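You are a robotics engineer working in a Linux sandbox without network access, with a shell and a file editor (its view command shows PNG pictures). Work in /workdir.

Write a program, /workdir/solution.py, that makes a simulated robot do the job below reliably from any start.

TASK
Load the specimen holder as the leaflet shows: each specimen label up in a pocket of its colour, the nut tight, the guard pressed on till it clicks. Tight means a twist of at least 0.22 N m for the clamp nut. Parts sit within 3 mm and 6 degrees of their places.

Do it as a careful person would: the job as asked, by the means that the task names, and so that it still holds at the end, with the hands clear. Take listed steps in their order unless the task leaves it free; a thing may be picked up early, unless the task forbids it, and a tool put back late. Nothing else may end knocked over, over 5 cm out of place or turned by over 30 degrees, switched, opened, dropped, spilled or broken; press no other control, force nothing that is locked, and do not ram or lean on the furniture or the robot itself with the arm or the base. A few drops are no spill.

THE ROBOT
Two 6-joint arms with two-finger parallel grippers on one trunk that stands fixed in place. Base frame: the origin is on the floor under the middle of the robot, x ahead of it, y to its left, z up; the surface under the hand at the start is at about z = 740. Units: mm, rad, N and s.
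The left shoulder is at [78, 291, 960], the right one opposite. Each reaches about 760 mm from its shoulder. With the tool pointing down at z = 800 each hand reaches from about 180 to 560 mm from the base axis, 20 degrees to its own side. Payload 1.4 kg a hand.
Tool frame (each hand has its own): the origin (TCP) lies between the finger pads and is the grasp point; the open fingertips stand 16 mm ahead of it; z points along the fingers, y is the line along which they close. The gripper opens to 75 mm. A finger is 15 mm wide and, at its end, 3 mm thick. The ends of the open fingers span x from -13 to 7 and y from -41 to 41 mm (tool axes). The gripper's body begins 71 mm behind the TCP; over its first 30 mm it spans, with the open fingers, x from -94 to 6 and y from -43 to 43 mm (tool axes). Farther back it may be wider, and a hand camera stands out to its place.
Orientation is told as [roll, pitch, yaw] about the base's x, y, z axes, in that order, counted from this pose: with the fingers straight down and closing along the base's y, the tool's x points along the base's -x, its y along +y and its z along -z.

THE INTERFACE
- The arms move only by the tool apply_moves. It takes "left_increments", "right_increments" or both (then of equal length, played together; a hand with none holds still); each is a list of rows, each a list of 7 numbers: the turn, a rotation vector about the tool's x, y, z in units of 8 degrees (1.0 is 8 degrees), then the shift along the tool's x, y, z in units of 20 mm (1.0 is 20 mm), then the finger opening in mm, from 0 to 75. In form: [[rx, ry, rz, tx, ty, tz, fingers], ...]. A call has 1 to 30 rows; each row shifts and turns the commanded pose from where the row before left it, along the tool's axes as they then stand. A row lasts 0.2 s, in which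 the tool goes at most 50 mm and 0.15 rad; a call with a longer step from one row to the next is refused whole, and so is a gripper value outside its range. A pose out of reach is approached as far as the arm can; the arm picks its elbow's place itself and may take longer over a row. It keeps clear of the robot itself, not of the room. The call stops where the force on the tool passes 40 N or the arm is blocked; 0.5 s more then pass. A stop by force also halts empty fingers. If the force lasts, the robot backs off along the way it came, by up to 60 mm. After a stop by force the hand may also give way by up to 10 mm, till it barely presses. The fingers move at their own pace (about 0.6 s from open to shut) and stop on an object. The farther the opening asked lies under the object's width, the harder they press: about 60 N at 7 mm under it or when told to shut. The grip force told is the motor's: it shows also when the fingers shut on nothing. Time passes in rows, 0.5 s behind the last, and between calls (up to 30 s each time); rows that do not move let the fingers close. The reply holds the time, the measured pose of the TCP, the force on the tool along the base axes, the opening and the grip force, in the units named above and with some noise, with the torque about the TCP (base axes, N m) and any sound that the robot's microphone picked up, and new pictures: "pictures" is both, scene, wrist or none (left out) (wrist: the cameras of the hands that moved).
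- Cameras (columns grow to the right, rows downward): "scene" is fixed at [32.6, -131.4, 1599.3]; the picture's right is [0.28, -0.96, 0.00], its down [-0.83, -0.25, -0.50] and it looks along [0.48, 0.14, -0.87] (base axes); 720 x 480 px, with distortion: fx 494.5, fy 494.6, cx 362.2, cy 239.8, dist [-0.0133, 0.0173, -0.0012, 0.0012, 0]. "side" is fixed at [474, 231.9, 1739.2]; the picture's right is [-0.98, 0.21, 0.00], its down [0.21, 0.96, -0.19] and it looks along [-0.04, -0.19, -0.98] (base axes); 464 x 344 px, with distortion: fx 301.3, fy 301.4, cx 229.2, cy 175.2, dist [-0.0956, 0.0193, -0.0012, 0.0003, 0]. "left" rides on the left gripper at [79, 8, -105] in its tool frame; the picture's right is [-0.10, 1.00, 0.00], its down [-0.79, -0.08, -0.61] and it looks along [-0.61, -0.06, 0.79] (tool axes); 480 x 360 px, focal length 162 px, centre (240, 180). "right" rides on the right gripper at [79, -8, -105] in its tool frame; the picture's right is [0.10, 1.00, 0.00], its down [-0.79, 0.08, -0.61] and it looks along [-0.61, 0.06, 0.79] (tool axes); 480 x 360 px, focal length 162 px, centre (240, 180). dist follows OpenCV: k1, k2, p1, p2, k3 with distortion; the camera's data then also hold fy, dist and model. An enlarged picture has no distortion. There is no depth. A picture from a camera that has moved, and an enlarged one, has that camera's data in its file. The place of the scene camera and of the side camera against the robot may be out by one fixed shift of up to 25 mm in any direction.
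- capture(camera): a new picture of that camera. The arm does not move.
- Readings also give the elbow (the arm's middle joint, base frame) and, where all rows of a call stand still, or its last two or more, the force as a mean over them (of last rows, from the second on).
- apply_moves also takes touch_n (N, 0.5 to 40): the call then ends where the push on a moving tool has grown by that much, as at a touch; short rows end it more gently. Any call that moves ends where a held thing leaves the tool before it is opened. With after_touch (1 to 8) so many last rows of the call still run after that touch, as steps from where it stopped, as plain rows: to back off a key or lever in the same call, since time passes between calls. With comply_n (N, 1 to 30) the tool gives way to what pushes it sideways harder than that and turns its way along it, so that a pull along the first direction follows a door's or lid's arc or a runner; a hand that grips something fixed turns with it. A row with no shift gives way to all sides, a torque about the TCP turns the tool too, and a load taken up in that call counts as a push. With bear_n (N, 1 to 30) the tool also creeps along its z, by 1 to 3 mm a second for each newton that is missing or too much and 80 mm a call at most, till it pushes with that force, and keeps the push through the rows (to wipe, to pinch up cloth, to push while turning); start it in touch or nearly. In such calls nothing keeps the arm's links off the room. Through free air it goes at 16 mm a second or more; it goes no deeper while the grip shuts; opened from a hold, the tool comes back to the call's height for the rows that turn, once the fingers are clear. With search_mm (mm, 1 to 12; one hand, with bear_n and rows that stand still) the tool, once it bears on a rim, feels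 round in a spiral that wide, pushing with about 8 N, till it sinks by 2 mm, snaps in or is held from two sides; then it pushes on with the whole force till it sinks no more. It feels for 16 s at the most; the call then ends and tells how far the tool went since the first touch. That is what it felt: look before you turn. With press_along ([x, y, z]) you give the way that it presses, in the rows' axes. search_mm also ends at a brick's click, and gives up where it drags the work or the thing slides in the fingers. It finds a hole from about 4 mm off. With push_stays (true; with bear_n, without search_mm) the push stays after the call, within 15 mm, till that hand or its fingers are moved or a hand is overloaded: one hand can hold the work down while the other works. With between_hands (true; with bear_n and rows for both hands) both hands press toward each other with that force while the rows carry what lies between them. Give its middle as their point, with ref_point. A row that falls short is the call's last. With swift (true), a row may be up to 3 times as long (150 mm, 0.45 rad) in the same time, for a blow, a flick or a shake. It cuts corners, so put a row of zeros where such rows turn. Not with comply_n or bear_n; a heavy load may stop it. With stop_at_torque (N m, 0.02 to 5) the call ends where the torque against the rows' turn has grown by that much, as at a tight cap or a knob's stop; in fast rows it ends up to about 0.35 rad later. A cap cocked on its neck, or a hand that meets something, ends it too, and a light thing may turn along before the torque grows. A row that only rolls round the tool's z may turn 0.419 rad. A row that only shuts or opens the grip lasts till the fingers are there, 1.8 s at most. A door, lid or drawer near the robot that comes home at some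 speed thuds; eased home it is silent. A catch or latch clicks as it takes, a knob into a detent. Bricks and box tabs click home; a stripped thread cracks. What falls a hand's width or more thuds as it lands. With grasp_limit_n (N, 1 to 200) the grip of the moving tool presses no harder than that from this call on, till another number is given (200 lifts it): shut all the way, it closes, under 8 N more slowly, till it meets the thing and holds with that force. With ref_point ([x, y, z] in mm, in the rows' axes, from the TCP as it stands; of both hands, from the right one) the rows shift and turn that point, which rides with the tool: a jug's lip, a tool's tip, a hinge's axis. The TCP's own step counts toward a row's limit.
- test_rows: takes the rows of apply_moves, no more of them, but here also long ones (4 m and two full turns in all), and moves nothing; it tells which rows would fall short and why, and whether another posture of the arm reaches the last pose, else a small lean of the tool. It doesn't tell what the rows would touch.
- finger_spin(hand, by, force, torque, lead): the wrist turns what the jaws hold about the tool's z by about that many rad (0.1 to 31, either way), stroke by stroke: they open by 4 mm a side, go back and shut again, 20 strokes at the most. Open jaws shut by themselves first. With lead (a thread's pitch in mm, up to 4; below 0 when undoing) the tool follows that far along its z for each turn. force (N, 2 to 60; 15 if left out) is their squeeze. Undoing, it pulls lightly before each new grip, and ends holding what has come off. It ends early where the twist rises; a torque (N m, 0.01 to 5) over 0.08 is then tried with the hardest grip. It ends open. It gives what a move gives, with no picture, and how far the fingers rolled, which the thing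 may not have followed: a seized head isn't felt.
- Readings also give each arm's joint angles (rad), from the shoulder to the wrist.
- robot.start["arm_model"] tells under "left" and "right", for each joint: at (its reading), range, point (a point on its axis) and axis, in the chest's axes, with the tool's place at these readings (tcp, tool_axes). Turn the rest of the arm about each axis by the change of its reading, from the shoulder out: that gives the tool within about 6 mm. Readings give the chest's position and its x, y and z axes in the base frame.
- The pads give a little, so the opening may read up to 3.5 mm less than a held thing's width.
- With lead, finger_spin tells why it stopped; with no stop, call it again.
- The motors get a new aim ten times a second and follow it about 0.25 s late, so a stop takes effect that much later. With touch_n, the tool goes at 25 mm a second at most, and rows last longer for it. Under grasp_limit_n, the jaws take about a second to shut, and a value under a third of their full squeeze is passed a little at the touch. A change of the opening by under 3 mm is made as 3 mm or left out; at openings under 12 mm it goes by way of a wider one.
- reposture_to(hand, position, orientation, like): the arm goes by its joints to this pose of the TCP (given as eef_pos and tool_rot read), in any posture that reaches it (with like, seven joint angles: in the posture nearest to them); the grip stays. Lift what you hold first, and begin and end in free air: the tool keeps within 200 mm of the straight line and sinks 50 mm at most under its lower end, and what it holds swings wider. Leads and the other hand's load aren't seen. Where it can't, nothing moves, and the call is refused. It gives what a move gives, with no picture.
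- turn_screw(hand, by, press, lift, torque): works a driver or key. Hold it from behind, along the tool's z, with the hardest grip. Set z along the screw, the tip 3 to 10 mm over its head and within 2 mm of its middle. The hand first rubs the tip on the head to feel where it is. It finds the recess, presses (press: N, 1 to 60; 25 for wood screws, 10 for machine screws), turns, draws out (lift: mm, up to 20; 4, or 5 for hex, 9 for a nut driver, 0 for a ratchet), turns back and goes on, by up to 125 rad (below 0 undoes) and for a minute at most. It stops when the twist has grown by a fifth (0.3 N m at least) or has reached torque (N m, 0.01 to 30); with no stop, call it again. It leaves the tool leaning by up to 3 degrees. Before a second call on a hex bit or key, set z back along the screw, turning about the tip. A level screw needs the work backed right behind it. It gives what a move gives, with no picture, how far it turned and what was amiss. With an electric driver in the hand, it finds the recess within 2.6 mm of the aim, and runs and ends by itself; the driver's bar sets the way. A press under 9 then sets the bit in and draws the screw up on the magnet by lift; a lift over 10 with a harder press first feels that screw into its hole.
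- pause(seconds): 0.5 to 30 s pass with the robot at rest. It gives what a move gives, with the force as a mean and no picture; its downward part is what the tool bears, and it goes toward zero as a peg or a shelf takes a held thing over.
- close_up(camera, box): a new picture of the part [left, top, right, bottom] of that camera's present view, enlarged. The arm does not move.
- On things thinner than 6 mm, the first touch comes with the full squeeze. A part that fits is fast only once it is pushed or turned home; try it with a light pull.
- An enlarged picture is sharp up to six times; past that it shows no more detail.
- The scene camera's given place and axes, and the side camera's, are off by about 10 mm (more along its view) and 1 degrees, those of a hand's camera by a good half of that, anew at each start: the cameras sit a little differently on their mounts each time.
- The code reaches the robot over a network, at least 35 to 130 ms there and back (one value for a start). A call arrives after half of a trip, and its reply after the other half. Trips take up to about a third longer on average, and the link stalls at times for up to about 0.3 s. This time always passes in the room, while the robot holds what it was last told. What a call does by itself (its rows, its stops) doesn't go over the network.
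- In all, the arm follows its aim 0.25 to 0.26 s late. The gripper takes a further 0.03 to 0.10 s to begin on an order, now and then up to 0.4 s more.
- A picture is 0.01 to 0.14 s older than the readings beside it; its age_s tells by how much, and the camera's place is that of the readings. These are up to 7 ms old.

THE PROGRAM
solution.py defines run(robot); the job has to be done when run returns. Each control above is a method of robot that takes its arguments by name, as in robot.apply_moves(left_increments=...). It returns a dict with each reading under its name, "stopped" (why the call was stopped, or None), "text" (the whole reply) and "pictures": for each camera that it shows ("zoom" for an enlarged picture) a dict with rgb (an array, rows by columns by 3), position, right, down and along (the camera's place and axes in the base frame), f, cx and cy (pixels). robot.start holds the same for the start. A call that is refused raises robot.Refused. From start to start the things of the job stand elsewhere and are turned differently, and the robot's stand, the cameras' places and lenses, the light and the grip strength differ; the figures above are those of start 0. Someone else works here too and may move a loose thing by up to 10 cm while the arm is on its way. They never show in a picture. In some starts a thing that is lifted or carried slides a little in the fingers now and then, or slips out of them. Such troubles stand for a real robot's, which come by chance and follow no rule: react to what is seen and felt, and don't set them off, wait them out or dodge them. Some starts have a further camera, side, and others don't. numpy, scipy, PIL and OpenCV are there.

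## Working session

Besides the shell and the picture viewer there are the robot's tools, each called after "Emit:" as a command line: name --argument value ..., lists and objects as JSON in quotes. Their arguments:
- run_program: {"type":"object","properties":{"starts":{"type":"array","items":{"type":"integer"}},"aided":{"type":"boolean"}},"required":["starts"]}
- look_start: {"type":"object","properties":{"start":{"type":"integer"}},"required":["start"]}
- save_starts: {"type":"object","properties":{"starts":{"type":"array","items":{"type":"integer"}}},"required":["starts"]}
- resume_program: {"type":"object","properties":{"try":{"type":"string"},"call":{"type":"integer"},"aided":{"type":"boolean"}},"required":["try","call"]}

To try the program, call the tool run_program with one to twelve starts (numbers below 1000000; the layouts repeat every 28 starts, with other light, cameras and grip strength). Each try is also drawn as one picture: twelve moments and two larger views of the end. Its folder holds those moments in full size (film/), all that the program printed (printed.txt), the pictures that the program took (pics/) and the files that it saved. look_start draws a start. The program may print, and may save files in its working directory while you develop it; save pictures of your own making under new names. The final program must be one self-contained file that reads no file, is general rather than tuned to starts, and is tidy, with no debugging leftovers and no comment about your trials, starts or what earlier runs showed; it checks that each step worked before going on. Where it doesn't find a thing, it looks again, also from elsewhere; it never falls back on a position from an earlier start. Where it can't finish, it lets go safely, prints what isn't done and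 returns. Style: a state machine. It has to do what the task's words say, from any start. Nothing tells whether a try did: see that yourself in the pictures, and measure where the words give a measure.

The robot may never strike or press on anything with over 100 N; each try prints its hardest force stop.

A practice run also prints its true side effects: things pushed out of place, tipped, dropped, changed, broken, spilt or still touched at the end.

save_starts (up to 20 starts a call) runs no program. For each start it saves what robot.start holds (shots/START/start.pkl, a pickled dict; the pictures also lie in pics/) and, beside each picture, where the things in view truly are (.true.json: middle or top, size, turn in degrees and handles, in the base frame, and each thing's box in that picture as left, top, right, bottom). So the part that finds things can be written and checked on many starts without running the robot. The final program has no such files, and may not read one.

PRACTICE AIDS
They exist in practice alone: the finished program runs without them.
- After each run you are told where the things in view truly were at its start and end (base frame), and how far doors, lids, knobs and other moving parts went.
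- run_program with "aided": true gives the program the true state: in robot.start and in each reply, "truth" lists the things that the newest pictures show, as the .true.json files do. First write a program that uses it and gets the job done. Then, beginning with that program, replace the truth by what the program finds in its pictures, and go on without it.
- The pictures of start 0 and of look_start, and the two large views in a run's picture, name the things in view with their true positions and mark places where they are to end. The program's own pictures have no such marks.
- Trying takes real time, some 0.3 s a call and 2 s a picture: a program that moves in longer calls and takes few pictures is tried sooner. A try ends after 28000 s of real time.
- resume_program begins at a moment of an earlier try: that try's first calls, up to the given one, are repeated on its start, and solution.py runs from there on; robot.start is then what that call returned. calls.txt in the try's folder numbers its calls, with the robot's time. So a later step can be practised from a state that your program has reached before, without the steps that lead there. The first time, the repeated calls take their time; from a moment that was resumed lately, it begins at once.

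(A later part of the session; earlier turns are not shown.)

```bash
cd /workdir && wc -l src/*.py dev/*.py && cat mk.sh && cat src/a_geometry.py src/b_belief.py src/c_vision.py
```

```text
    95 src/a_geometry.py
    74 src/b_belief.py
   239 src/c_vision.py
   113 src/d_parts.py
   252 src/e_arm.py
   135 src/f_spot.py
   270 src/g_world.py
   202 src/h_plan.py
   172 src/i_hands.py
   250 src/j_job.py
    64 dev/an8.py
    41 dev/an8b.py
    66 dev/devarm.py
    32 dev/fake.py
    11 dev/fric.py
    12 dev/grab.py
   143 dev/hooks.py
    15 dev/joints.py
    92 dev/kin.py
    25 dev/layouts.py
    48 dev/off.py
    22 dev/plan_eval.py
    17 dev/replay.py
    29 dev/spot_eval.py
     8 dev/watch.py
  2427 total
#!/bin/bash
cd /workdir; cat src/*.py dev/watch.py dev/hooks.py ${1:-exp.py} > solution.py; python -m py_compile solution.py
from collections import namedtuple

import cv2
import numpy as np
from scipy.optimize import least_squares, linear_sum_assignment
from scipy.spatial.transform import Rotation

# ----------------------------------------------------------------------------
# Geometry helpers (mm, rad; poses are 4 x 4 matrices)
# ----------------------------------------------------------------------------

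UP = np.array([0.0, 0.0, 1.0])
POINTING_DOWN = np.diag([-1.0, 1.0, -1.0])
rad = np.radians
norm = np.linalg.norm


def rotm(vector):
    return cv2.Rodrigues(np.asarray(vector, float))[0]


def rotv(matrix):
    return Rotation.from_matrix(matrix).as_rotvec()


def pose(rotation=None, position=None):
    T = np.eye(4)
    if rotation is not None:
        T[:3, :3] = rotation
    if position is not None:
        T[:3, 3] = position
    return T


def inv(T):
    return pose(T[:3, :3].T, -T[:3, :3].T @ T[:3, 3])


def carry(T, points):
    return np.asarray(points, float) @ T[:3, :3].T + T[:3, 3]


def shifted(T, offset):
    return pose(T[:3, :3], T[:3, 3] + offset)


def turned(T, vector, about):
    R = rotm(vector)
    return pose(R, about - R @ about) @ T


def standing(x, y, z, yaw=0.0):
    return pose(rotm([0, 0, yaw]), [x, y, z])


def from_axes(axes, position):
    u, _, vt = np.linalg.svd(np.array(axes, float).T)
    return pose(u @ vt, position)


def unit(v):
    return np.asarray(v, float) / max(norm(v), 1e-12)


def wrap(angle, period=2 * np.pi):
    return (angle + period / 2) % period - period / 2


def heading(v):
    return np.arctan2(v[1], v[0])


def yaw_of(T):
    return heading(T[:3, 0])


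def lean_of(T):
    return np.arccos(np.clip(T[2, 2], -1, 1))


def angle_about(axis, a, b):
    return np.arctan2(axis @ np.cross(a, b), a @ b - (a @ axis) * (b @ axis))


def swing(a, b):
    """Rotation vector of the shortest turn from direction a to direction b."""
    c = np.cross(a, b)
    return unit(c) * np.arctan2(norm(c), a @ b)


def between(A, B, s):
    R = A[:3, :3] @ rotm(s * rotv(A[:3, :3].T @ B[:3, :3]))
    return pose(R, (1 - s) * A[:3, 3] + s * B[:3, 3])


# ----------------------------------------------------------------------------
# One Kalman filter holds all that is uncertain: the arms' and cameras' errors and the parts' poses
# ----------------------------------------------------------------------------

def twist(T):
    return np.append(rotv(T[:3, :3]), T[:3, 3])


class Unknown:
    """A pose, or six joint angles, with its place in the filter's covariance."""

    def __init__(self, value, first):
        self.value, self.index = np.array(value, float), np.arange(first, first + 6)

    def stepped(self, step):
        return self.value + step if self.value.ndim == 1 else self.value @ pose(rotm(step[:3]), step[3:])


class Belief:
    def __init__(self):
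        self.P, self.unknowns = np.zeros((0, 0)), []

    def add(self, value, sigmas):
        unknown = Unknown(value, len(self.P))
        self.unknowns.append(unknown)
        self.P = np.pad(self.P, (0, 6))
        self.loosen(unknown, sigmas)
        return unknown

    def loosen(self, unknown, sigmas, keep=1.0):
        """Adds doubt; keep is the share of what was known that still holds."""
        self.P[unknown.index] *= np.reshape(keep, (-1, 1))
        self.P[:, unknown.index] *= keep
        self.P[unknown.index, unknown.index] += np.square(sigmas)

    def redefine(self, unknown, predict, unknowns, sigmas):
        """Makes an unknown what predict gives, with the doubt that goes with that and some more."""
        unknown.value, A = self.linearise(predict, unknowns)
        self.P[unknown.index] = A @ self.P
        self.P[:, unknown.index] = self.P @ A.T
        self.loosen(unknown, sigmas)

    def linearise(self, predict, unknowns):
        """The pose that predict gives, and its Jacobian in that pose's own axes."""
        T = predict()
        back, A = inv(T), np.zeros((6, len(self.P)))
        for unknown in dict.fromkeys(unknowns):
            value = unknown.value
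            for column, step in zip(unknown.index, 1e-5 * np.eye(6)):
                unknown.value = unknown.stepped(step)
                D = back @ predict()
                A[:, column] = np.array([D[2, 1], D[0, 2], D[1, 0], *D[:3, 3]]) / 1e-5
                unknown.value = value
        return T, A

    def doubt(self, predict, unknowns):
        T, A = self.linearise(predict, unknowns)
        return T, A @ self.P @ A.T

    def update(self, predict, unknowns, seen, information, pull=0.0):
        """Takes in a measurement of the predicted pose, given in information form about seen."""
        before, step = [u.value for u in self.unknowns], np.zeros(len(self.P))
        for _ in range(3):
            T, A = self.linearise(lambda: inv(seen) @ predict(), unknowns)
            A = np.kron(np.eye(2), T[:3, :3]) @ A
            gain = self.P @ A.T @ np.linalg.inv(np.eye(6) + information @ A @ self.P @ A.T)
            step = gain @ (pull - information @ (twist(T) - A @ step))
            for unknown, value in zip(self.unknowns, before):
                unknown.value = value
                unknown.value = unknown.stepped(step[unknown.index])
        self.P -= gain @ information @ A @ self.P
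        self.P = (self.P + self.P.T) / 2


# ----------------------------------------------------------------------------
# Pictures, and fitting an outline to them
# ----------------------------------------------------------------------------

LUM, RED, GREEN, GOLD = range(4)
CHANNELS = np.array([[0.33, 0.34, 0.33], [1, -0.6, -0.4], [-1.2, 1.2, 0], [0.5, 0.5, -1]], np.float32)


class View:
    """A picture with its lens, and T, the best estimate of the camera's pose."""

    def __init__(self, picture, white=None):
        self.rgb = np.asarray(picture["rgb"], np.float32)
        self.height, self.width = self.rgb.shape[:2]
        self.f = np.array([picture["f"], picture.get("fy", picture["f"])])
        self.centre = np.array([picture["cx"], picture["cy"]]) - 0.5
        self.dist = np.array(picture["dist"], float) if picture.get("dist") is not None else np.zeros(5)
        self.told = from_axes([picture["right"], picture["down"], picture["along"]], picture["position"])
        self.T = self.told.copy()
        self.white = self.table_colour() if white is None else white
        self.hidden = np.zeros((self.height, self.width), np.uint8)
        self.maps = (self.rgb / self.white) @ CHANNELS.T
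        self.smooth = cv2.GaussianBlur(self.maps, (0, 0), 0.9)
        self.gx = cv2.Sobel(self.smooth, cv2.CV_32F, 1, 0) / 8
        self.gy = cv2.Sobel(self.smooth, cv2.CV_32F, 0, 1) / 8

    def table_colour(self):
        pixels = self.rgb[::3, ::3].reshape(-1, 3)
        level = pixels.mean(1)
        bright = (level >= np.percentile(level, 70)) & (level <= np.percentile(level, 95))
        return np.maximum(np.median(pixels[bright], 0), 1.0)

    def image(self, points):
        """Pixels of points given in the camera's frame."""
        xy = points[..., :2] / np.maximum(points[..., 2:], 1.0)
        if self.dist.any():
            k1, k2, p1, p2, k3 = self.dist
            x, y = xy[..., 0], xy[..., 1]
            r2 = np.minimum(x * x + y * y, 1.5)
            k = 1 + r2 * (k1 + r2 * (k2 + r2 * k3))
            xy = np.stack([x * k + 2 * p1 * x * y + p2 * (r2 + 2 * x * x),
                           y * k + p1 * (r2 + 2 * y * y) + 2 * p2 * x * y], -1)
        return xy * self.f + self.centre

    def project(self, points):
        return self.image(carry(inv(self.T), points))

    def bearing(self, pixel):
        """Unit direction of a pixel in the camera's frame."""
        xy = (np.asarray(pixel, float) - self.centre) / self.f
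        for _ in range(8 if self.dist.any() else 0):
            xy = xy + (pixel - self.image(np.append(xy, 1.0))) / self.f
        return unit(np.append(xy, 1.0))

    def at_height(self, pixel, z):
        ray = self.T[:3, :3] @ self.bearing(pixel)
        return self.T[:3, 3] + ray * (z - self.T[2, 3]) / min(ray[2], -0.02)

    def shows(self, pixels, border=2):
        u, v = np.rint(pixels[..., 0]).astype(int), np.rint(pixels[..., 1]).astype(int)
        inside = (u >= border) & (u < self.width - border) & (v >= border) & (v < self.height - border)
        return inside & (self.hidden[v.clip(0, self.height - 1), u.clip(0, self.width - 1)] == 0)

    def cover(self, points, mask, grow=0.0):
        """Paints the convex outline of points (camera frame) into a mask."""
        pixels = self.image(points).clip(-4000, 4000).astype(np.float32)
        hull = np.rint(cv2.convexHull(pixels) * 8).astype(np.int32)
        cv2.fillConvexPoly(mask, hull, 1, shift=3)
        if grow >= 0.5:
            cv2.polylines(mask, [hull], True, 1, int(round(2 * grow)), shift=3)
        return mask


def sample(layers, pixels):
    pixels = np.asarray(pixels, np.float32)
    return cv2.remap(layers, pixels[..., 0], pixels[..., 1], cv2.INTER_LINEAR, borderMode=cv2.BORDER_REPLICATE)


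def circle(radius, z, centre=(0.0, 0.0), count=24):
    a = np.arange(count) * 2 * np.pi / count
    return np.stack([centre[0] + radius * np.cos(a), centre[1] + radius * np.sin(a), np.full(count, float(z))], 1)


class Outline:
    """The edges of a body as seen from the point eye, in the body's frame.

    Each sample is a row: point (3), tangent (3), outward direction (3), the channel that
    shows the edge, and the sign of that channel's step outward (0: either).
    """

    def __init__(self, eye):
        self.eye, self.rows, self.solids = eye, [], []

    def add(self, points, tangent, outward, channel, sign):
        columns = [np.broadcast_to(c, (len(points), 3)) for c in (points, tangent, outward)]
        self.rows.append(np.hstack(columns + [np.tile([channel, sign], (len(points), 1))]))

    def ring(self, radius, z, channel, sign, centre=(0.0, 0.0), count=40, side=None):
        """A level circle; side keeps its "near" or its "far" arc alone."""
        outward = circle(1.0, 0.0, count=count)
        points = circle(radius, z, centre, count)
        facing = (outward * (self.eye - points)).sum(1) / norm(self.eye - points, axis=1)
        keep = {None: np.ones(count, bool), "near": facing > 0.05, "far": facing < -0.05}[side]
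        self.add(points[keep], np.cross(UP, outward[keep]), outward[keep], channel, sign)

    def line(self, a, b, outward, channel, sign, count=8):
        a, b = np.asarray(a, float), np.asarray(b, float)
        self.add(a + np.outer((np.arange(count) + 0.5) / count, b - a), unit(b - a), outward, channel, sign)

    def flanks(self, radius, low, high, channel, sign, centre=(0.0, 0.0), count=6):
        """The two straight edges of an upright cylinder's silhouette."""
        to_eye = self.eye[:2] - centre
        if norm(to_eye) > 1.5 * radius:
            for way in (-1, 1):
                a = heading(to_eye) + way * np.arccos(radius / norm(to_eye))
                outward = np.array([np.cos(a), np.sin(a), 0.0])
                foot = np.append(centre, 0.0) + radius * outward
                self.line(foot + low * UP, foot + high * UP, outward, channel, sign, count)

    def solid(self, radius, low, high, centre=(0.0, 0.0)):
        """An upright cylinder that hides the edges behind it."""
        self.solids.append((np.asarray(centre, float), radius - 0.3, low + 0.3, high - 0.3))

    def visible(self):
        rows = np.vstack(self.rows)
        points, seen = rows[:, :3], np.ones(len(rows), bool)
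        ray = self.eye - points
        rise = np.where(np.abs(ray[:, 2]) < 1e-6, 1e-6, ray[:, 2])
        for centre, radius, low, high in self.solids:
            t = np.sort([(low - points[:, 2]) / rise, (high - points[:, 2]) / rise], 0).clip(0, 1)
            offset = points[:, :2] - centre
            nearest = np.clip(-(offset * ray[:, :2]).sum(1) / ((ray[:, :2] ** 2).sum(1) + 1e-9), t[0], t[1])
            seen &= (t[1] <= t[0]) | (norm(offset + nearest[:, None] * ray[:, :2], axis=1) > radius)
        return rows[seen]


class Fit:
    """Fits a body's outline to a picture. T is the body's pose in the camera's frame."""

    STEP = 0.006

    def __init__(self, view, shape, T):
        self.view, self.shape, self.T = view, shape, T.copy()
        self.support, self.share, self.count, self.info = 0.0, 0.0, 0, np.zeros((6, 6))

    def lay_out(self):
        outline = Outline(inv(self.T)[:3, 3])
        self.shape(outline)
        rows = outline.visible()
        here, along, out = (self.view.image(carry(self.T, rows[:, :3] + 0.05 * d))
                            for d in (0, rows[:, 3:6], rows[:, 6:9]))
        normal = (along - here)[:, ::-1] * [1, -1]
        normal /= norm(normal, axis=1)[:, None] + 1e-12
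        normal *= np.where((normal * (out - here)).sum(1) < 0, -1, 1)[:, None]
        return rows, here, normal

    def slope(self, rows, pixels, normal):
        """Steepness, with the expected sign, at pixels (samples x places x 2)."""
        pick = np.arange(len(rows)), slice(None), rows[:, 9].astype(int)
        g = sample(self.view.gx, pixels)[pick] * normal[:, :1] + sample(self.view.gy, pixels)[pick] * normal[:, 1:]
        return np.where(rows[:, 10:] == 0, 0.6 * np.abs(g), g * rows[:, 10:]) * self.view.shows(pixels)

    def slide(self, reach):
        """Moves the body across the line of sight, by up to reach pixels, to its best match."""
        rows, pixels, normal = self.lay_out()
        keep = slice(None, None, 1 + len(rows) // 160)
        steps = np.arange(-reach, reach + 0.1, max(1.0, min(2.0, reach / 20), reach / 60))
        shifts = np.stack(np.meshgrid(steps, steps), -1).reshape(-1, 2)
        g = self.slope(rows[keep], pixels[keep, None] + shifts, normal[keep])
        score = np.tanh(g.clip(0) / 0.025).mean(0).reshape(len(steps), -1)
        best = shifts[np.argmax(cv2.GaussianBlur(score, (0, 0), 0.8))]
        middle = carry(self.T, rows[:, :3].mean(0))
        aim = self.view.bearing(self.view.image(middle) + best)
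        self.T = pose(rotm(swing(unit(middle), aim))) @ self.T
        return self

    def match(self):
        """How well the outline lies on edges where it stands, from 0 to 1."""
        rows, pixels, normal = self.lay_out()
        return np.tanh(self.slope(rows, pixels[:, None], normal).clip(0) / 0.025).mean()

    def spin(self, yaws):
        """Turns the body about its z to the best match among these yaws."""
        poses = [self.T @ standing(0, 0, 0, yaw) for yaw in yaws]
        self.T = max(poses, key=lambda T: Fit(self.view, self.shape, T).match())
        return self

    def colour(self, points):
        """The median of each channel at those of the body's points that are in view."""
        pixels = self.view.image(carry(self.T, points))
        pixels = pixels[self.view.shows(pixels)]
        return np.median(sample(self.view.maps, pixels[None])[0], 0) if len(pixels) else np.full(4, np.nan)

    def candidates(self, rows, pixels, normal, reach):
        """The three steepest edges along each sample's normal: offsets and strengths."""
        offsets = np.arange(-reach - 1, reach + 1.1, 0.5)
        tangent = normal[:, ::-1] * [1, -1]
        g = np.mean([self.slope(rows, (pixels + s * tangent)[:, None] + offsets[:, None] * normal[:, None], normal)
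                     for s in (-1.5, 0, 1.5)], 0)
        a, b, c = g[:, :-2], g[:, 1:-1], g[:, 2:]
        peaks = np.where((b > a) & (b >= c) & (b > self.STEP), b, 0.0)
        places = offsets[1:-1] + 0.25 * (a - c) / np.minimum(a - 2 * b + c, -1e-9)
        top = np.argsort(-peaks, 1)[:, :3]
        return np.take_along_axis(places, top, 1), np.take_along_axis(peaks, top, 1)

    def refine(self, doubt, reaches=(10, 5, 3), prior=None):
        """Robust least squares. doubt is the covariance of the turn and shift from the prior, in the body's axes."""
        prior = self.T.copy() if prior is None else prior
        stiffness = np.linalg.inv(doubt)
        for reach in reaches:
            rows, pixels, normal = self.lay_out()
            shown = self.view.shows(pixels)
            rows, pixels, normal = rows[shown], pixels[shown], normal[shown]
            self.count, self.share = len(rows), shown.sum() / max(len(shown), 1)
            if self.count < 10:
                self.support = 0.0
                return self
            places, strength = self.candidates(rows, pixels, normal, reach)
            trust = np.tanh(strength / 0.02) * np.sqrt(strength / (strength[:, :1] + 1e-9))

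            def offset(T):
                return ((self.view.image(carry(T, rows[:, :3])) - pixels) * normal).sum(1)

            J = np.stack([offset(self.T @ pose(rotm(d[:3]), d[3:])) / 1e-4 for d in 1e-4 * np.eye(6)], 1)
            for scale in np.geomspace(0.6 * reach, max(0.6, 0.15 * reach), 5):
                now = offset(self.T)
                miss = places - now[:, None]
                weights = trust / (1 + (miss / scale) ** 2) ** 2
                best = np.arange(len(rows)), weights.argmax(1)
                miss, weight = miss[best], weights[best] / (scale ** 2 + 0.5)
                self.info, pull = J.T @ (J * weight[:, None]), J.T @ (weight * miss)
                step = np.linalg.solve(self.info + stiffness, pull - stiffness @ twist(inv(prior) @ self.T))
                self.T, self.pull = self.T @ pose(rotm(step[:3]), step[3:]), pull - self.info @ step
            self.rows, self.found = rows, (np.abs(miss) < 1.3) & (strength[best] > 0)
            self.miss, self.edges = miss, pixels + places[best][:, None] * normal
            self.support = float(self.found.mean())
        return self
```

```bash
cd /workdir && cat src/d_parts.py src/e_arm.py
```

```text
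# ----------------------------------------------------------------------------
# The parts. Each has its origin in the middle of its underside, z up; the plate's
# pins and the disc's holes lie on their x axes.
# ----------------------------------------------------------------------------

PLATE_HALF, PLATE_TOP, PIN_TOP, PIN_OFFSET = 85.0, 16.0, 26.0, 65.0
DISC_RADIUS, DISC_TOP, POST_TOP, STUD_TOP = 75.0, 12.0, 42.0, 68.0
POCKETS = [(colour, 50 * np.array([np.cos(rad(a)), np.sin(rad(a))]))
           for colour, a in (("black", 90), ("black", 270), ("green", 150), ("green", 330), ("red", 30), ("red", 210))]
TINT = {"black": (LUM, 1), "green": (GREEN, -1), "red": (RED, -1)}


def steep(outline, height):
    return outline.eye[2] - height > norm(outline.eye[:2])


def specimen_shape(colour):
    channel, sign = TINT[colour]

    def shape(o):
        o.ring(7.0, 24.0, LUM, -1, count=28)
        o.ring(*((15.0, 23.0) if steep(o, 24) else (14.0, 24.0)), channel, sign, side="far")
        o.ring(15.0, 1.0, channel, sign, side="near")
        o.flanks(15.0, 1.0, 23.0, channel, sign)
    return shape


def guard_shape(o):
    o.ring(*((12.0, 18.0) if steep(o, 21) else (9.0, 21.0)), LUM, 1, side="far")
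    o.ring(12.0, 0.0, LUM, 1, side="near")
    o.flanks(12.0, 0.0, 18.0, LUM, 1)


def nut_shape(o):
    a = np.arange(64) * 2 * np.pi / 64 + np.pi / 64
    radial = np.stack([np.cos(a), np.sin(a), 0 * a], 1)
    across = np.cross(UP, radial)
    radius, rise = 19.95 + 0.5 * np.cos(16 * a), -8.0 * np.sin(16 * a)
    tangent = across * radius[:, None] + radial * rise[:, None]
    points = radial * radius[:, None]
    facing = (radial * (o.eye - points)).sum(1) / norm(o.eye - points, axis=1)
    for keep, z in ((facing < -0.1, 13.0), (facing > 0.1, 3.0)):
        o.add(points[keep] + z * UP, tangent[keep] / 21, radial[keep], GOLD, -1)
    o.flanks(20.3, 3.0, 13.0, GOLD, -1, count=3)
    o.ring(4.25, 14.0, GOLD, 1, count=20)


def pressure_plate_shape(o):
    o.ring(60.0, 6.0, LUM, 0, count=60, side="far")
    o.ring(60.0, 0.0, LUM, 1, count=60, side="near")
    o.ring(20.0, 19.0, LUM, 0, count=30)
    o.ring(13.5, 19.0, LUM, 0, count=30)
    o.solid(20.0, 6.0, 19.0)


def disc_shape(o):
    for colour, centre in POCKETS:
        channel, sign = TINT[colour]
        o.ring(20.35, DISC_TOP, channel, sign, centre, 24)
        o.ring(17.0, DISC_TOP, channel, -sign, centre, 16)
    o.ring(DISC_RADIUS, DISC_TOP, LUM, 0, count=48, side="far")
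    for way in (-1, 1):
        o.ring(5.3, DISC_TOP, LUM, 1, (way * PIN_OFFSET, 0), 8)
    o.solid(13.0, DISC_TOP, POST_TOP)
    o.solid(4.0, POST_TOP, STUD_TOP)


def plate_shape(o):
    for k in range(4):
        R = rotm([0, 0, k * np.pi / 2])
        z = 0.5 if (o.eye - PLATE_HALF * R[:, 0]) @ R[:, 0] > 0 else PLATE_TOP - 0.5
        o.line(R @ [PLATE_HALF, -80, z], R @ [PLATE_HALF, 80, z], R[:, 0], LUM, 1, 40)


def pins_shape(o, yaw):
    for way in (-1, 1):
        o.ring(3.0, PIN_TOP, LUM, -1, way * PIN_OFFSET * rotm([0, 0, yaw])[:2, 0], 12)


def fingers_shape(opening):
    """The fingers' silhouette in the hand's camera, in the tool's frame."""
    g = opening / 2
    edges = [((7, g + 0.6, 16), (7, g + 2.2, 16), UP, 4), ((5, g, 16), (-2, g, 16), (0, -1, 0), 6),
             ((-8.1, g, 13), (-32.1, g, -20), (0, -1, 0), 20), ((7, g + 3, 14), (6.5, g + 7, -6), (0, 1, 0), 12),
             ((6, g + 10.7, -16), (5.5, g + 19.6, -36), (0, 1, 0), 12)]

    def shape(o):
        for mirror in (np.array([1, 1, 1]), np.array([1, -1, 1])):
            for a, b, outward, count in edges:
                o.line(mirror * a, mirror * b, mirror * outward, LUM, 1, count)
    return shape


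class Kind:
    """solids: upright cylinders (radius, low, high); grips: (width, height of the fingertips) of each way to hold it;
    period: the turn after which it looks the same, 0 if it is round."""

    def __init__(self, shape, solids, grips=(), period=0.0, weight=0.0, number=1):
        self.shape, self.solids, self.grips = shape, solids, grips
        self.period, self.weight, self.number = period, weight, number
        self.radius, self.height = solids[0][0], solids[-1][2]


KINDS = {
    "plate": Kind(plate_shape, [(PLATE_HALF, 0, PLATE_TOP)], period=np.pi / 2),
    "disc": Kind(disc_shape, [(DISC_RADIUS, 0, DISC_TOP), (13, DISC_TOP, POST_TOP), (4, POST_TOP, STUD_TOP)],
                 [(26, 22), (8, 53)], period=np.pi, weight=4.5),
    "pressure plate": Kind(pressure_plate_shape, [(60, 0, 6), (20, 6, 19)], [(40, 8)], weight=2.5),
    "nut": Kind(nut_shape, [(21, 0, 14)], [(41, 2.5)], weight=1.0),
    "guard": Kind(guard_shape, [(12, 0, 21)], [(24, 6)]),
    **{colour: Kind(specimen_shape(colour), [(15, 0, 24)], [(30, 12.5)], number=2) for colour in TINT}}


# ----------------------------------------------------------------------------
# The arms
# ----------------------------------------------------------------------------

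JOINTS = [0, 1, 3, 4, 5, 6]
STIFFNESS = np.array([80.0, 80.0, 80.0, 10.0, 10.0, 10.0]) * 1000      # N mm / rad
FRICTION_LAG = np.array([4.5, 10.0, 17.0, 20.5, 15.0, 13.0]) / 1000    # rad that a joint trails its aim
RIPPLE = np.array([3.0, 4.5, 5.0, 3.0, 2.0, 2.3]) / 1000               # how that varies from place to place
STICK_SLIP = np.array([1.5, 2.8, 5.0, 4.0, 2.0, 2.2]) / 1000
BACKLASH = rad([0.17, 0.07, 0.01, 0.03, 0.14, 0.07])
JOINT_PLAY = rad([0.1, 0.15, 0.15, 0.25, 0.2, 0.2])


class Trouble(Exception):
    """A step did not work out."""


class Chain:
    """Kinematics of one arm: a vertical axis, three parallel ones, and a wrist of two."""

    def __init__(self, start, hand):
        model = start["arm_model"][hand]
        chest = from_axes(start["chest axes"], start["chest position"])
        self.q0, self.limits = np.array(model["at"])[JOINTS], np.array(model["range"])[JOINTS]
        self.points = carry(chest, np.array(model["point"])[JOINTS])
        self.axes = np.array([unit(chest[:3, :3] @ a) for a in np.array(model["axis"])[JOINTS]])
        self.T0 = chest @ from_axes(model["tool_axes"], model["tcp"])
        along = np.linalg.lstsq(self.axes[4:].T, self.points[5] - self.points[4], rcond=None)[0]
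        wrist = self.points[4] + along[0] * self.axes[4]
        self.wrist = carry(inv(self.T0), wrist)
        outward = np.cross(self.axes[1], UP)
        self.heading = heading(outward)
        flat = [complex((p - self.points[0]) @ outward, p[2]) for p in (*self.points[1:4], wrist)]
        self.links = np.diff([0] + flat)
        way = np.sign(np.cross(self.T0[:3, 2], self.axes[1]) @ self.axes[4])
        self.wrist_axis = way * complex(self.axes[4] @ outward, self.axes[4][2])

    def frames(self, q):
        """The tool's pose, and each joint's axis and a point on it."""
        R, p, axes, points = np.eye(3), np.zeros(3), [], []
        for axis, point, angle in zip(self.axes, self.points, q - self.q0):
            axes.append(R @ axis)
            points.append(R @ point + p)
            R = R @ rotm(axis * angle)
            p = points[-1] - R @ point
        return pose(R, p) @ self.T0, np.array(axes), np.array(points)

    def tool(self, q):
        return self.frames(q)[0]

    def jacobian(self, q, point):
        """How a point of the tool turns (rows 0 to 2) and shifts (3 to 5) with the joints."""
        T, axes, points = self.frames(q)
        return np.vstack([axes.T, np.cross(axes, carry(T, point) - points).T])

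    def solve(self, T):
        """Joint angles for a tool pose, elbow up; None if it is too far."""
        wrist = carry(T, self.wrist)
        bearing = heading(wrist - self.points[0])
        outward = np.array([np.cos(bearing), np.sin(bearing), 0.0])
        axis = np.cross(T[:3, 2], [-outward[1], outward[0], 0.0])
        pitch = np.angle(complex(axis @ outward, axis[2]) / self.wrist_axis)
        shoulder, upper, fore, last = self.links
        span = complex((wrist - self.points[0]) @ outward, wrist[2]) - last * np.exp(1j * pitch) - shoulder
        cosine = (abs(span) ** 2 + abs(upper) ** 2 - abs(fore) ** 2) / (2 * abs(span) * abs(upper))
        if abs(cosine) >= 1:
            return None
        elbow = abs(upper) * np.exp(1j * (np.angle(span) + np.arccos(cosine)))
        raised, bent = np.angle(elbow / upper), np.angle((span - elbow) / fore)
        dq = np.array([wrap(bearing - self.heading) * self.axes[0][2], -raised, raised - bent, bent - pitch, 0, 0])
        rest = (rotm(self.axes[0] * dq[0]) @ rotm(self.axes[1] * -pitch)).T @ T[:3, :3] @ self.T0[:3, :3].T
        dq[4] = angle_about(self.axes[4], self.axes[5], rest @ self.axes[5])
        dq[5] = angle_about(self.axes[5], self.axes[4], rotm(self.axes[4] * dq[4]).T @ rest @ self.axes[4])
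        q = self.q0 + dq
        q[5] = wrap(q[5])
        return q

    def margin(self, q):
        """How far the joints are from their limits and the elbow from being stretched."""
        return min((q - self.limits[:, 0]).min(), (self.limits[:, 1] - q).min(), 0.5 * (q[2] - 0.36))


class Arm:
    """One arm. Poses are true ones, as far as the filter knows them; q is what the motors read."""

    def __init__(self, robot, hand, belief):
        self.robot, self.hand, self.belief = robot, hand, belief
        self.chain = Chain(robot.start, hand)
        self.base = belief.add(pose(position=self.chain.points[0]), [0.004, 0.015, 0.004, 12, 5, 3])
        self.offsets = belief.add(np.zeros(6), rad([0.6, 0.8, 0.8, 3.0, 2.5, 1.5]))
        self.play = belief.add(np.zeros(6), JOINT_PLAY)
        self.unknowns = [self.base, self.offsets, self.play]
        self.q, self.slack = self.chain.q0.copy(), np.zeros(6)
        self.lag = np.zeros((6, 3))
        self.lag_doubt = np.array([np.diag([0.003, 0.001 + 0.12 * lag, ripple]) ** 2 for lag, ripple in zip(FRICTION_LAG, RIPPLE)])
        self.load = 0.0
        self.read(robot.start)
        self.aim, self.side, self.jaws = self.q.copy(), np.zeros(6), 75.0

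    def read(self, reply):
        self.reply, self.opening = reply, reply[self.hand + "_opening"]
        self.told = pose(Rotation.from_euler("xyz", reply[self.hand + "_tool_rot"]).as_matrix() @ POINTING_DOWN,
                         reply[self.hand + "_eef_pos"])
        q = np.array(reply[self.hand + "_joint angles"], float)[JOINTS]
        T = self.chain.tool(q)
        miss = np.append(rotv(self.told[:3, :3] @ T[:3, :3].T), self.told[:3, 3] - T[:3, 3])
        weights = np.repeat([2000.0, 10.0], 3)
        J = self.chain.jacobian(q, np.zeros(3)) * weights[:, None]
        q = q + np.linalg.solve(J.T @ J + 2e6 * np.eye(6), J.T @ (weights * miss))
        keep = np.exp(-np.abs(q - self.q) / 0.15)
        self.play.value = self.play.value * keep
        self.belief.loosen(self.play, JOINT_PLAY * np.sqrt(1 - keep ** 2), keep)
        self.slack = np.clip(self.slack + self.q - q, -BACKLASH, BACKLASH)
        self.q = q

    def error(self):
        return self.offsets.value + self.play.value + self.slack

    def footing(self):
        return self.base.value @ pose(position=-self.chain.points[0])

    def tool(self, q=None):
        return self.footing() @ self.chain.tool((self.q if q is None else q) + self.error())

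    def pose(self):
        return self.tool()

    def solve(self, T, margin=0.0):
        """The readings at which the tool is truly at T; None if that is out of reach."""
        q = self.chain.solve(inv(self.footing()) @ T)
        if q is not None and self.chain.margin(q - self.error()) >= margin:
            return q - self.error()
        return None

    def force(self):
        return np.array(self.reply.get(self.hand + "_mean force", self.reply[self.hand + "_ft_force"]), float)

    def resync(self):
        """Makes the robot's commanded pose equal to the measured one."""
        turn = Rotation.from_matrix(self.told[:3, :3] @ POINTING_DOWN).as_euler("xyz")
        self.aim = self.q.copy()
        self.read(self.robot.reposture_to(hand=self.hand, position=self.told[:3, 3].tolist(), orientation=turn.tolist(),
                                          like=list(self.reply[self.hand + "_joint angles"])))

    def send(self, aims, **options):
        """Commands the joints through aims, a row each; returns why the robot stopped, or None."""
        rows, last = [], self.chain.tool(self.aim)
        for aim in aims:
            D = inv(last) @ self.chain.tool(aim)
            parts = 1 + int(max(norm(D[:3, 3]) / 45, norm(rotv(D[:3, :3])) / 0.135))
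            for k in range(1, parts + 1):
                T = self.chain.tool(self.aim + (aim - self.aim) * k / parts)
                D, last = inv(last) @ T, T
                rows.append([*(rotv(D[:3, :3]) / rad(8)).tolist(), *(D[:3, 3] / 20).tolist(), float(self.jaws)])
            self.aim = aim
        for first in range(0, len(rows), 30):
            self.read(self.robot.apply_moves(**{self.hand + "_increments": rows[first:first + 30]}, **options))
            if self.reply["stopped"]:
                self.aim = self.q.copy()
                return self.reply["stopped"]
        return None

    def give(self, q, force):
        """The extra aim that makes the tool exert a force."""
        return self.chain.jacobian(q, np.zeros(3))[3:].T @ force / STIFFNESS

    def lead(self, q):
        """How far the aims must be ahead of the joints, for the friction and the load. The shoulder's friction grows with the reach."""
        lever = self.give(q, UP)
        lead = self.load * lever + self.lag[:, 0] + self.side * (FRICTION_LAG + self.lag[:, 1]) + self.lag[:, 2]
        lead[1] += (1.3 - 3.9 * self.side[1]) * lever[1] - 0.0035
        return lead

    def aims_for(self, path):
        """Aims with which the joints follow the path, and which of them it moves."""
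        aims, last, asked = [], self.q, np.zeros(6, bool)
        keep = np.exp(-norm(path[-1] - self.q) / 0.5)
        self.lag[:, 2] *= keep
        self.lag_doubt *= np.outer([1, 1, keep], [1, 1, keep])
        self.lag_doubt[:, 2, 2] += (1 - keep ** 2) * RIPPLE ** 2
        for q in path:
            moving = np.abs(q - last) > 0.0008
            self.side, last, asked = np.where(moving, np.sign(q - last), self.side), np.where(moving, q, last), asked | moving
            aims.append(np.clip(np.where(asked, q + self.lead(q), self.aim), *(self.chain.limits + [0.01, -0.01]).T))
        return aims, asked

    def follow(self, path):
        """Moves through free air along a path of joint angles, and learns the friction from it."""
        aims, asked = self.aims_for(path)
        easing = [self.aim + share * (aims[0] - self.aim) for share in (0.55, 0.75, 0.9)] if len(path) < 3 else []
        stopped = self.send(easing + aims + aims[-1:] * 3)
        if stopped:
            raise Trouble(f"the {self.hand} arm was stopped: {stopped}")
        surprise = self.aim - self.q - self.lead(self.q)
        for j in np.flatnonzero(asked):
            h, P = np.array([1.0, self.side[j], 1.0]), self.lag_doubt[j]
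            gain = P @ h / max(h @ P @ h + STICK_SLIP[j] ** 2, surprise[j] ** 2 / 4)
            self.lag[j] += gain * surprise[j]
            P -= np.outer(gain, h @ P)

    def joint_path(self, q, start=None, pace=30.0):
        start = self.q if start is None else start
        places = [self.chain.tool(start + (q - start) * s)[:3, 3] for s in np.linspace(0, 1, 5)]
        count = 1 + int(max(norm(np.diff(places, axis=0), axis=1).sum(), 300 * np.abs(q - start).max()) / pace)
        return [start + (q - start) * (k + 1) / count for k in range(count)]

    def miss(self, goal, point):
        T = self.tool()
        return np.append(rotv(goal[:3, :3] @ T[:3, :3].T), carry(goal, point) - carry(T, point))

    def correction(self, goal, point, weights):
        """The step of the fewest joints that brings a tool point to its goal, given that each joint moves in jerks."""
        miss = weights * self.miss(goal, point)
        J = weights[:, None] * self.chain.jacobian(self.q + self.error(), point)
        best, cost = np.zeros(6), miss @ miss
        for choice in range(1, 64):
            use = (choice >> np.arange(6)) & 1 > 0
            step = np.zeros(6)
            step[use] = np.linalg.solve(J[:, use].T @ J[:, use] + 400 * np.eye(use.sum()), J[:, use].T @ miss)
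            jerks = STICK_SLIP * use * np.where(step * self.side < 0, [1, 1, 2.2, 1.6, 1, 1], 1)
            left = np.sum((miss - J @ step) ** 2) + np.sum((J * jerks) ** 2)
            if left < cost and self.chain.margin(self.q + step) > 0:
                best, cost = step, left
        return best

    def settle(self, goal, point, across=0.8, upward=2.0, turn=0.025, rounds=4):
        """Corrects the pose until a tool point is within the given distances of its goal; returns what is left."""
        weights = 1 / np.array([turn, turn, turn, across, across, upward])
        for _ in range(rounds):
            step = self.correction(goal, point, weights)
            miss = weights * self.miss(goal, point)
            if max(norm(miss[:3]), norm(miss[3:5]), abs(miss[5])) < 1 or not step.any():
                break
            self.follow(self.joint_path(self.q + step, pace=15.0))
        return self.miss(goal, point)[3:]

    def press(self, force):
        """Makes the tool press down with this force, or with none, from where it stands."""
        self.side = np.zeros(6)
        aim = self.q + self.lead(self.q) + self.give(self.q, -force * UP)
        self.send([self.aim + share * (aim - self.aim) for share in ((0.35, 0.7, 1, 1, 1) if force else (1, 1))])

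    def grip(self, opening, **options):
        self.jaws = float(np.clip(opening, 0, 75))
        self.send([self.aim], **options)


def tool_pose(position, bearing, tilt, roll=0.0):
    """The tool pointing down, then tilted toward the bearing and rolled about its own axis."""
    return pose(rotm([0, 0, bearing]) @ rotm([0, -tilt, 0]) @ POINTING_DOWN @ rotm([0, 0, roll]), position)
```

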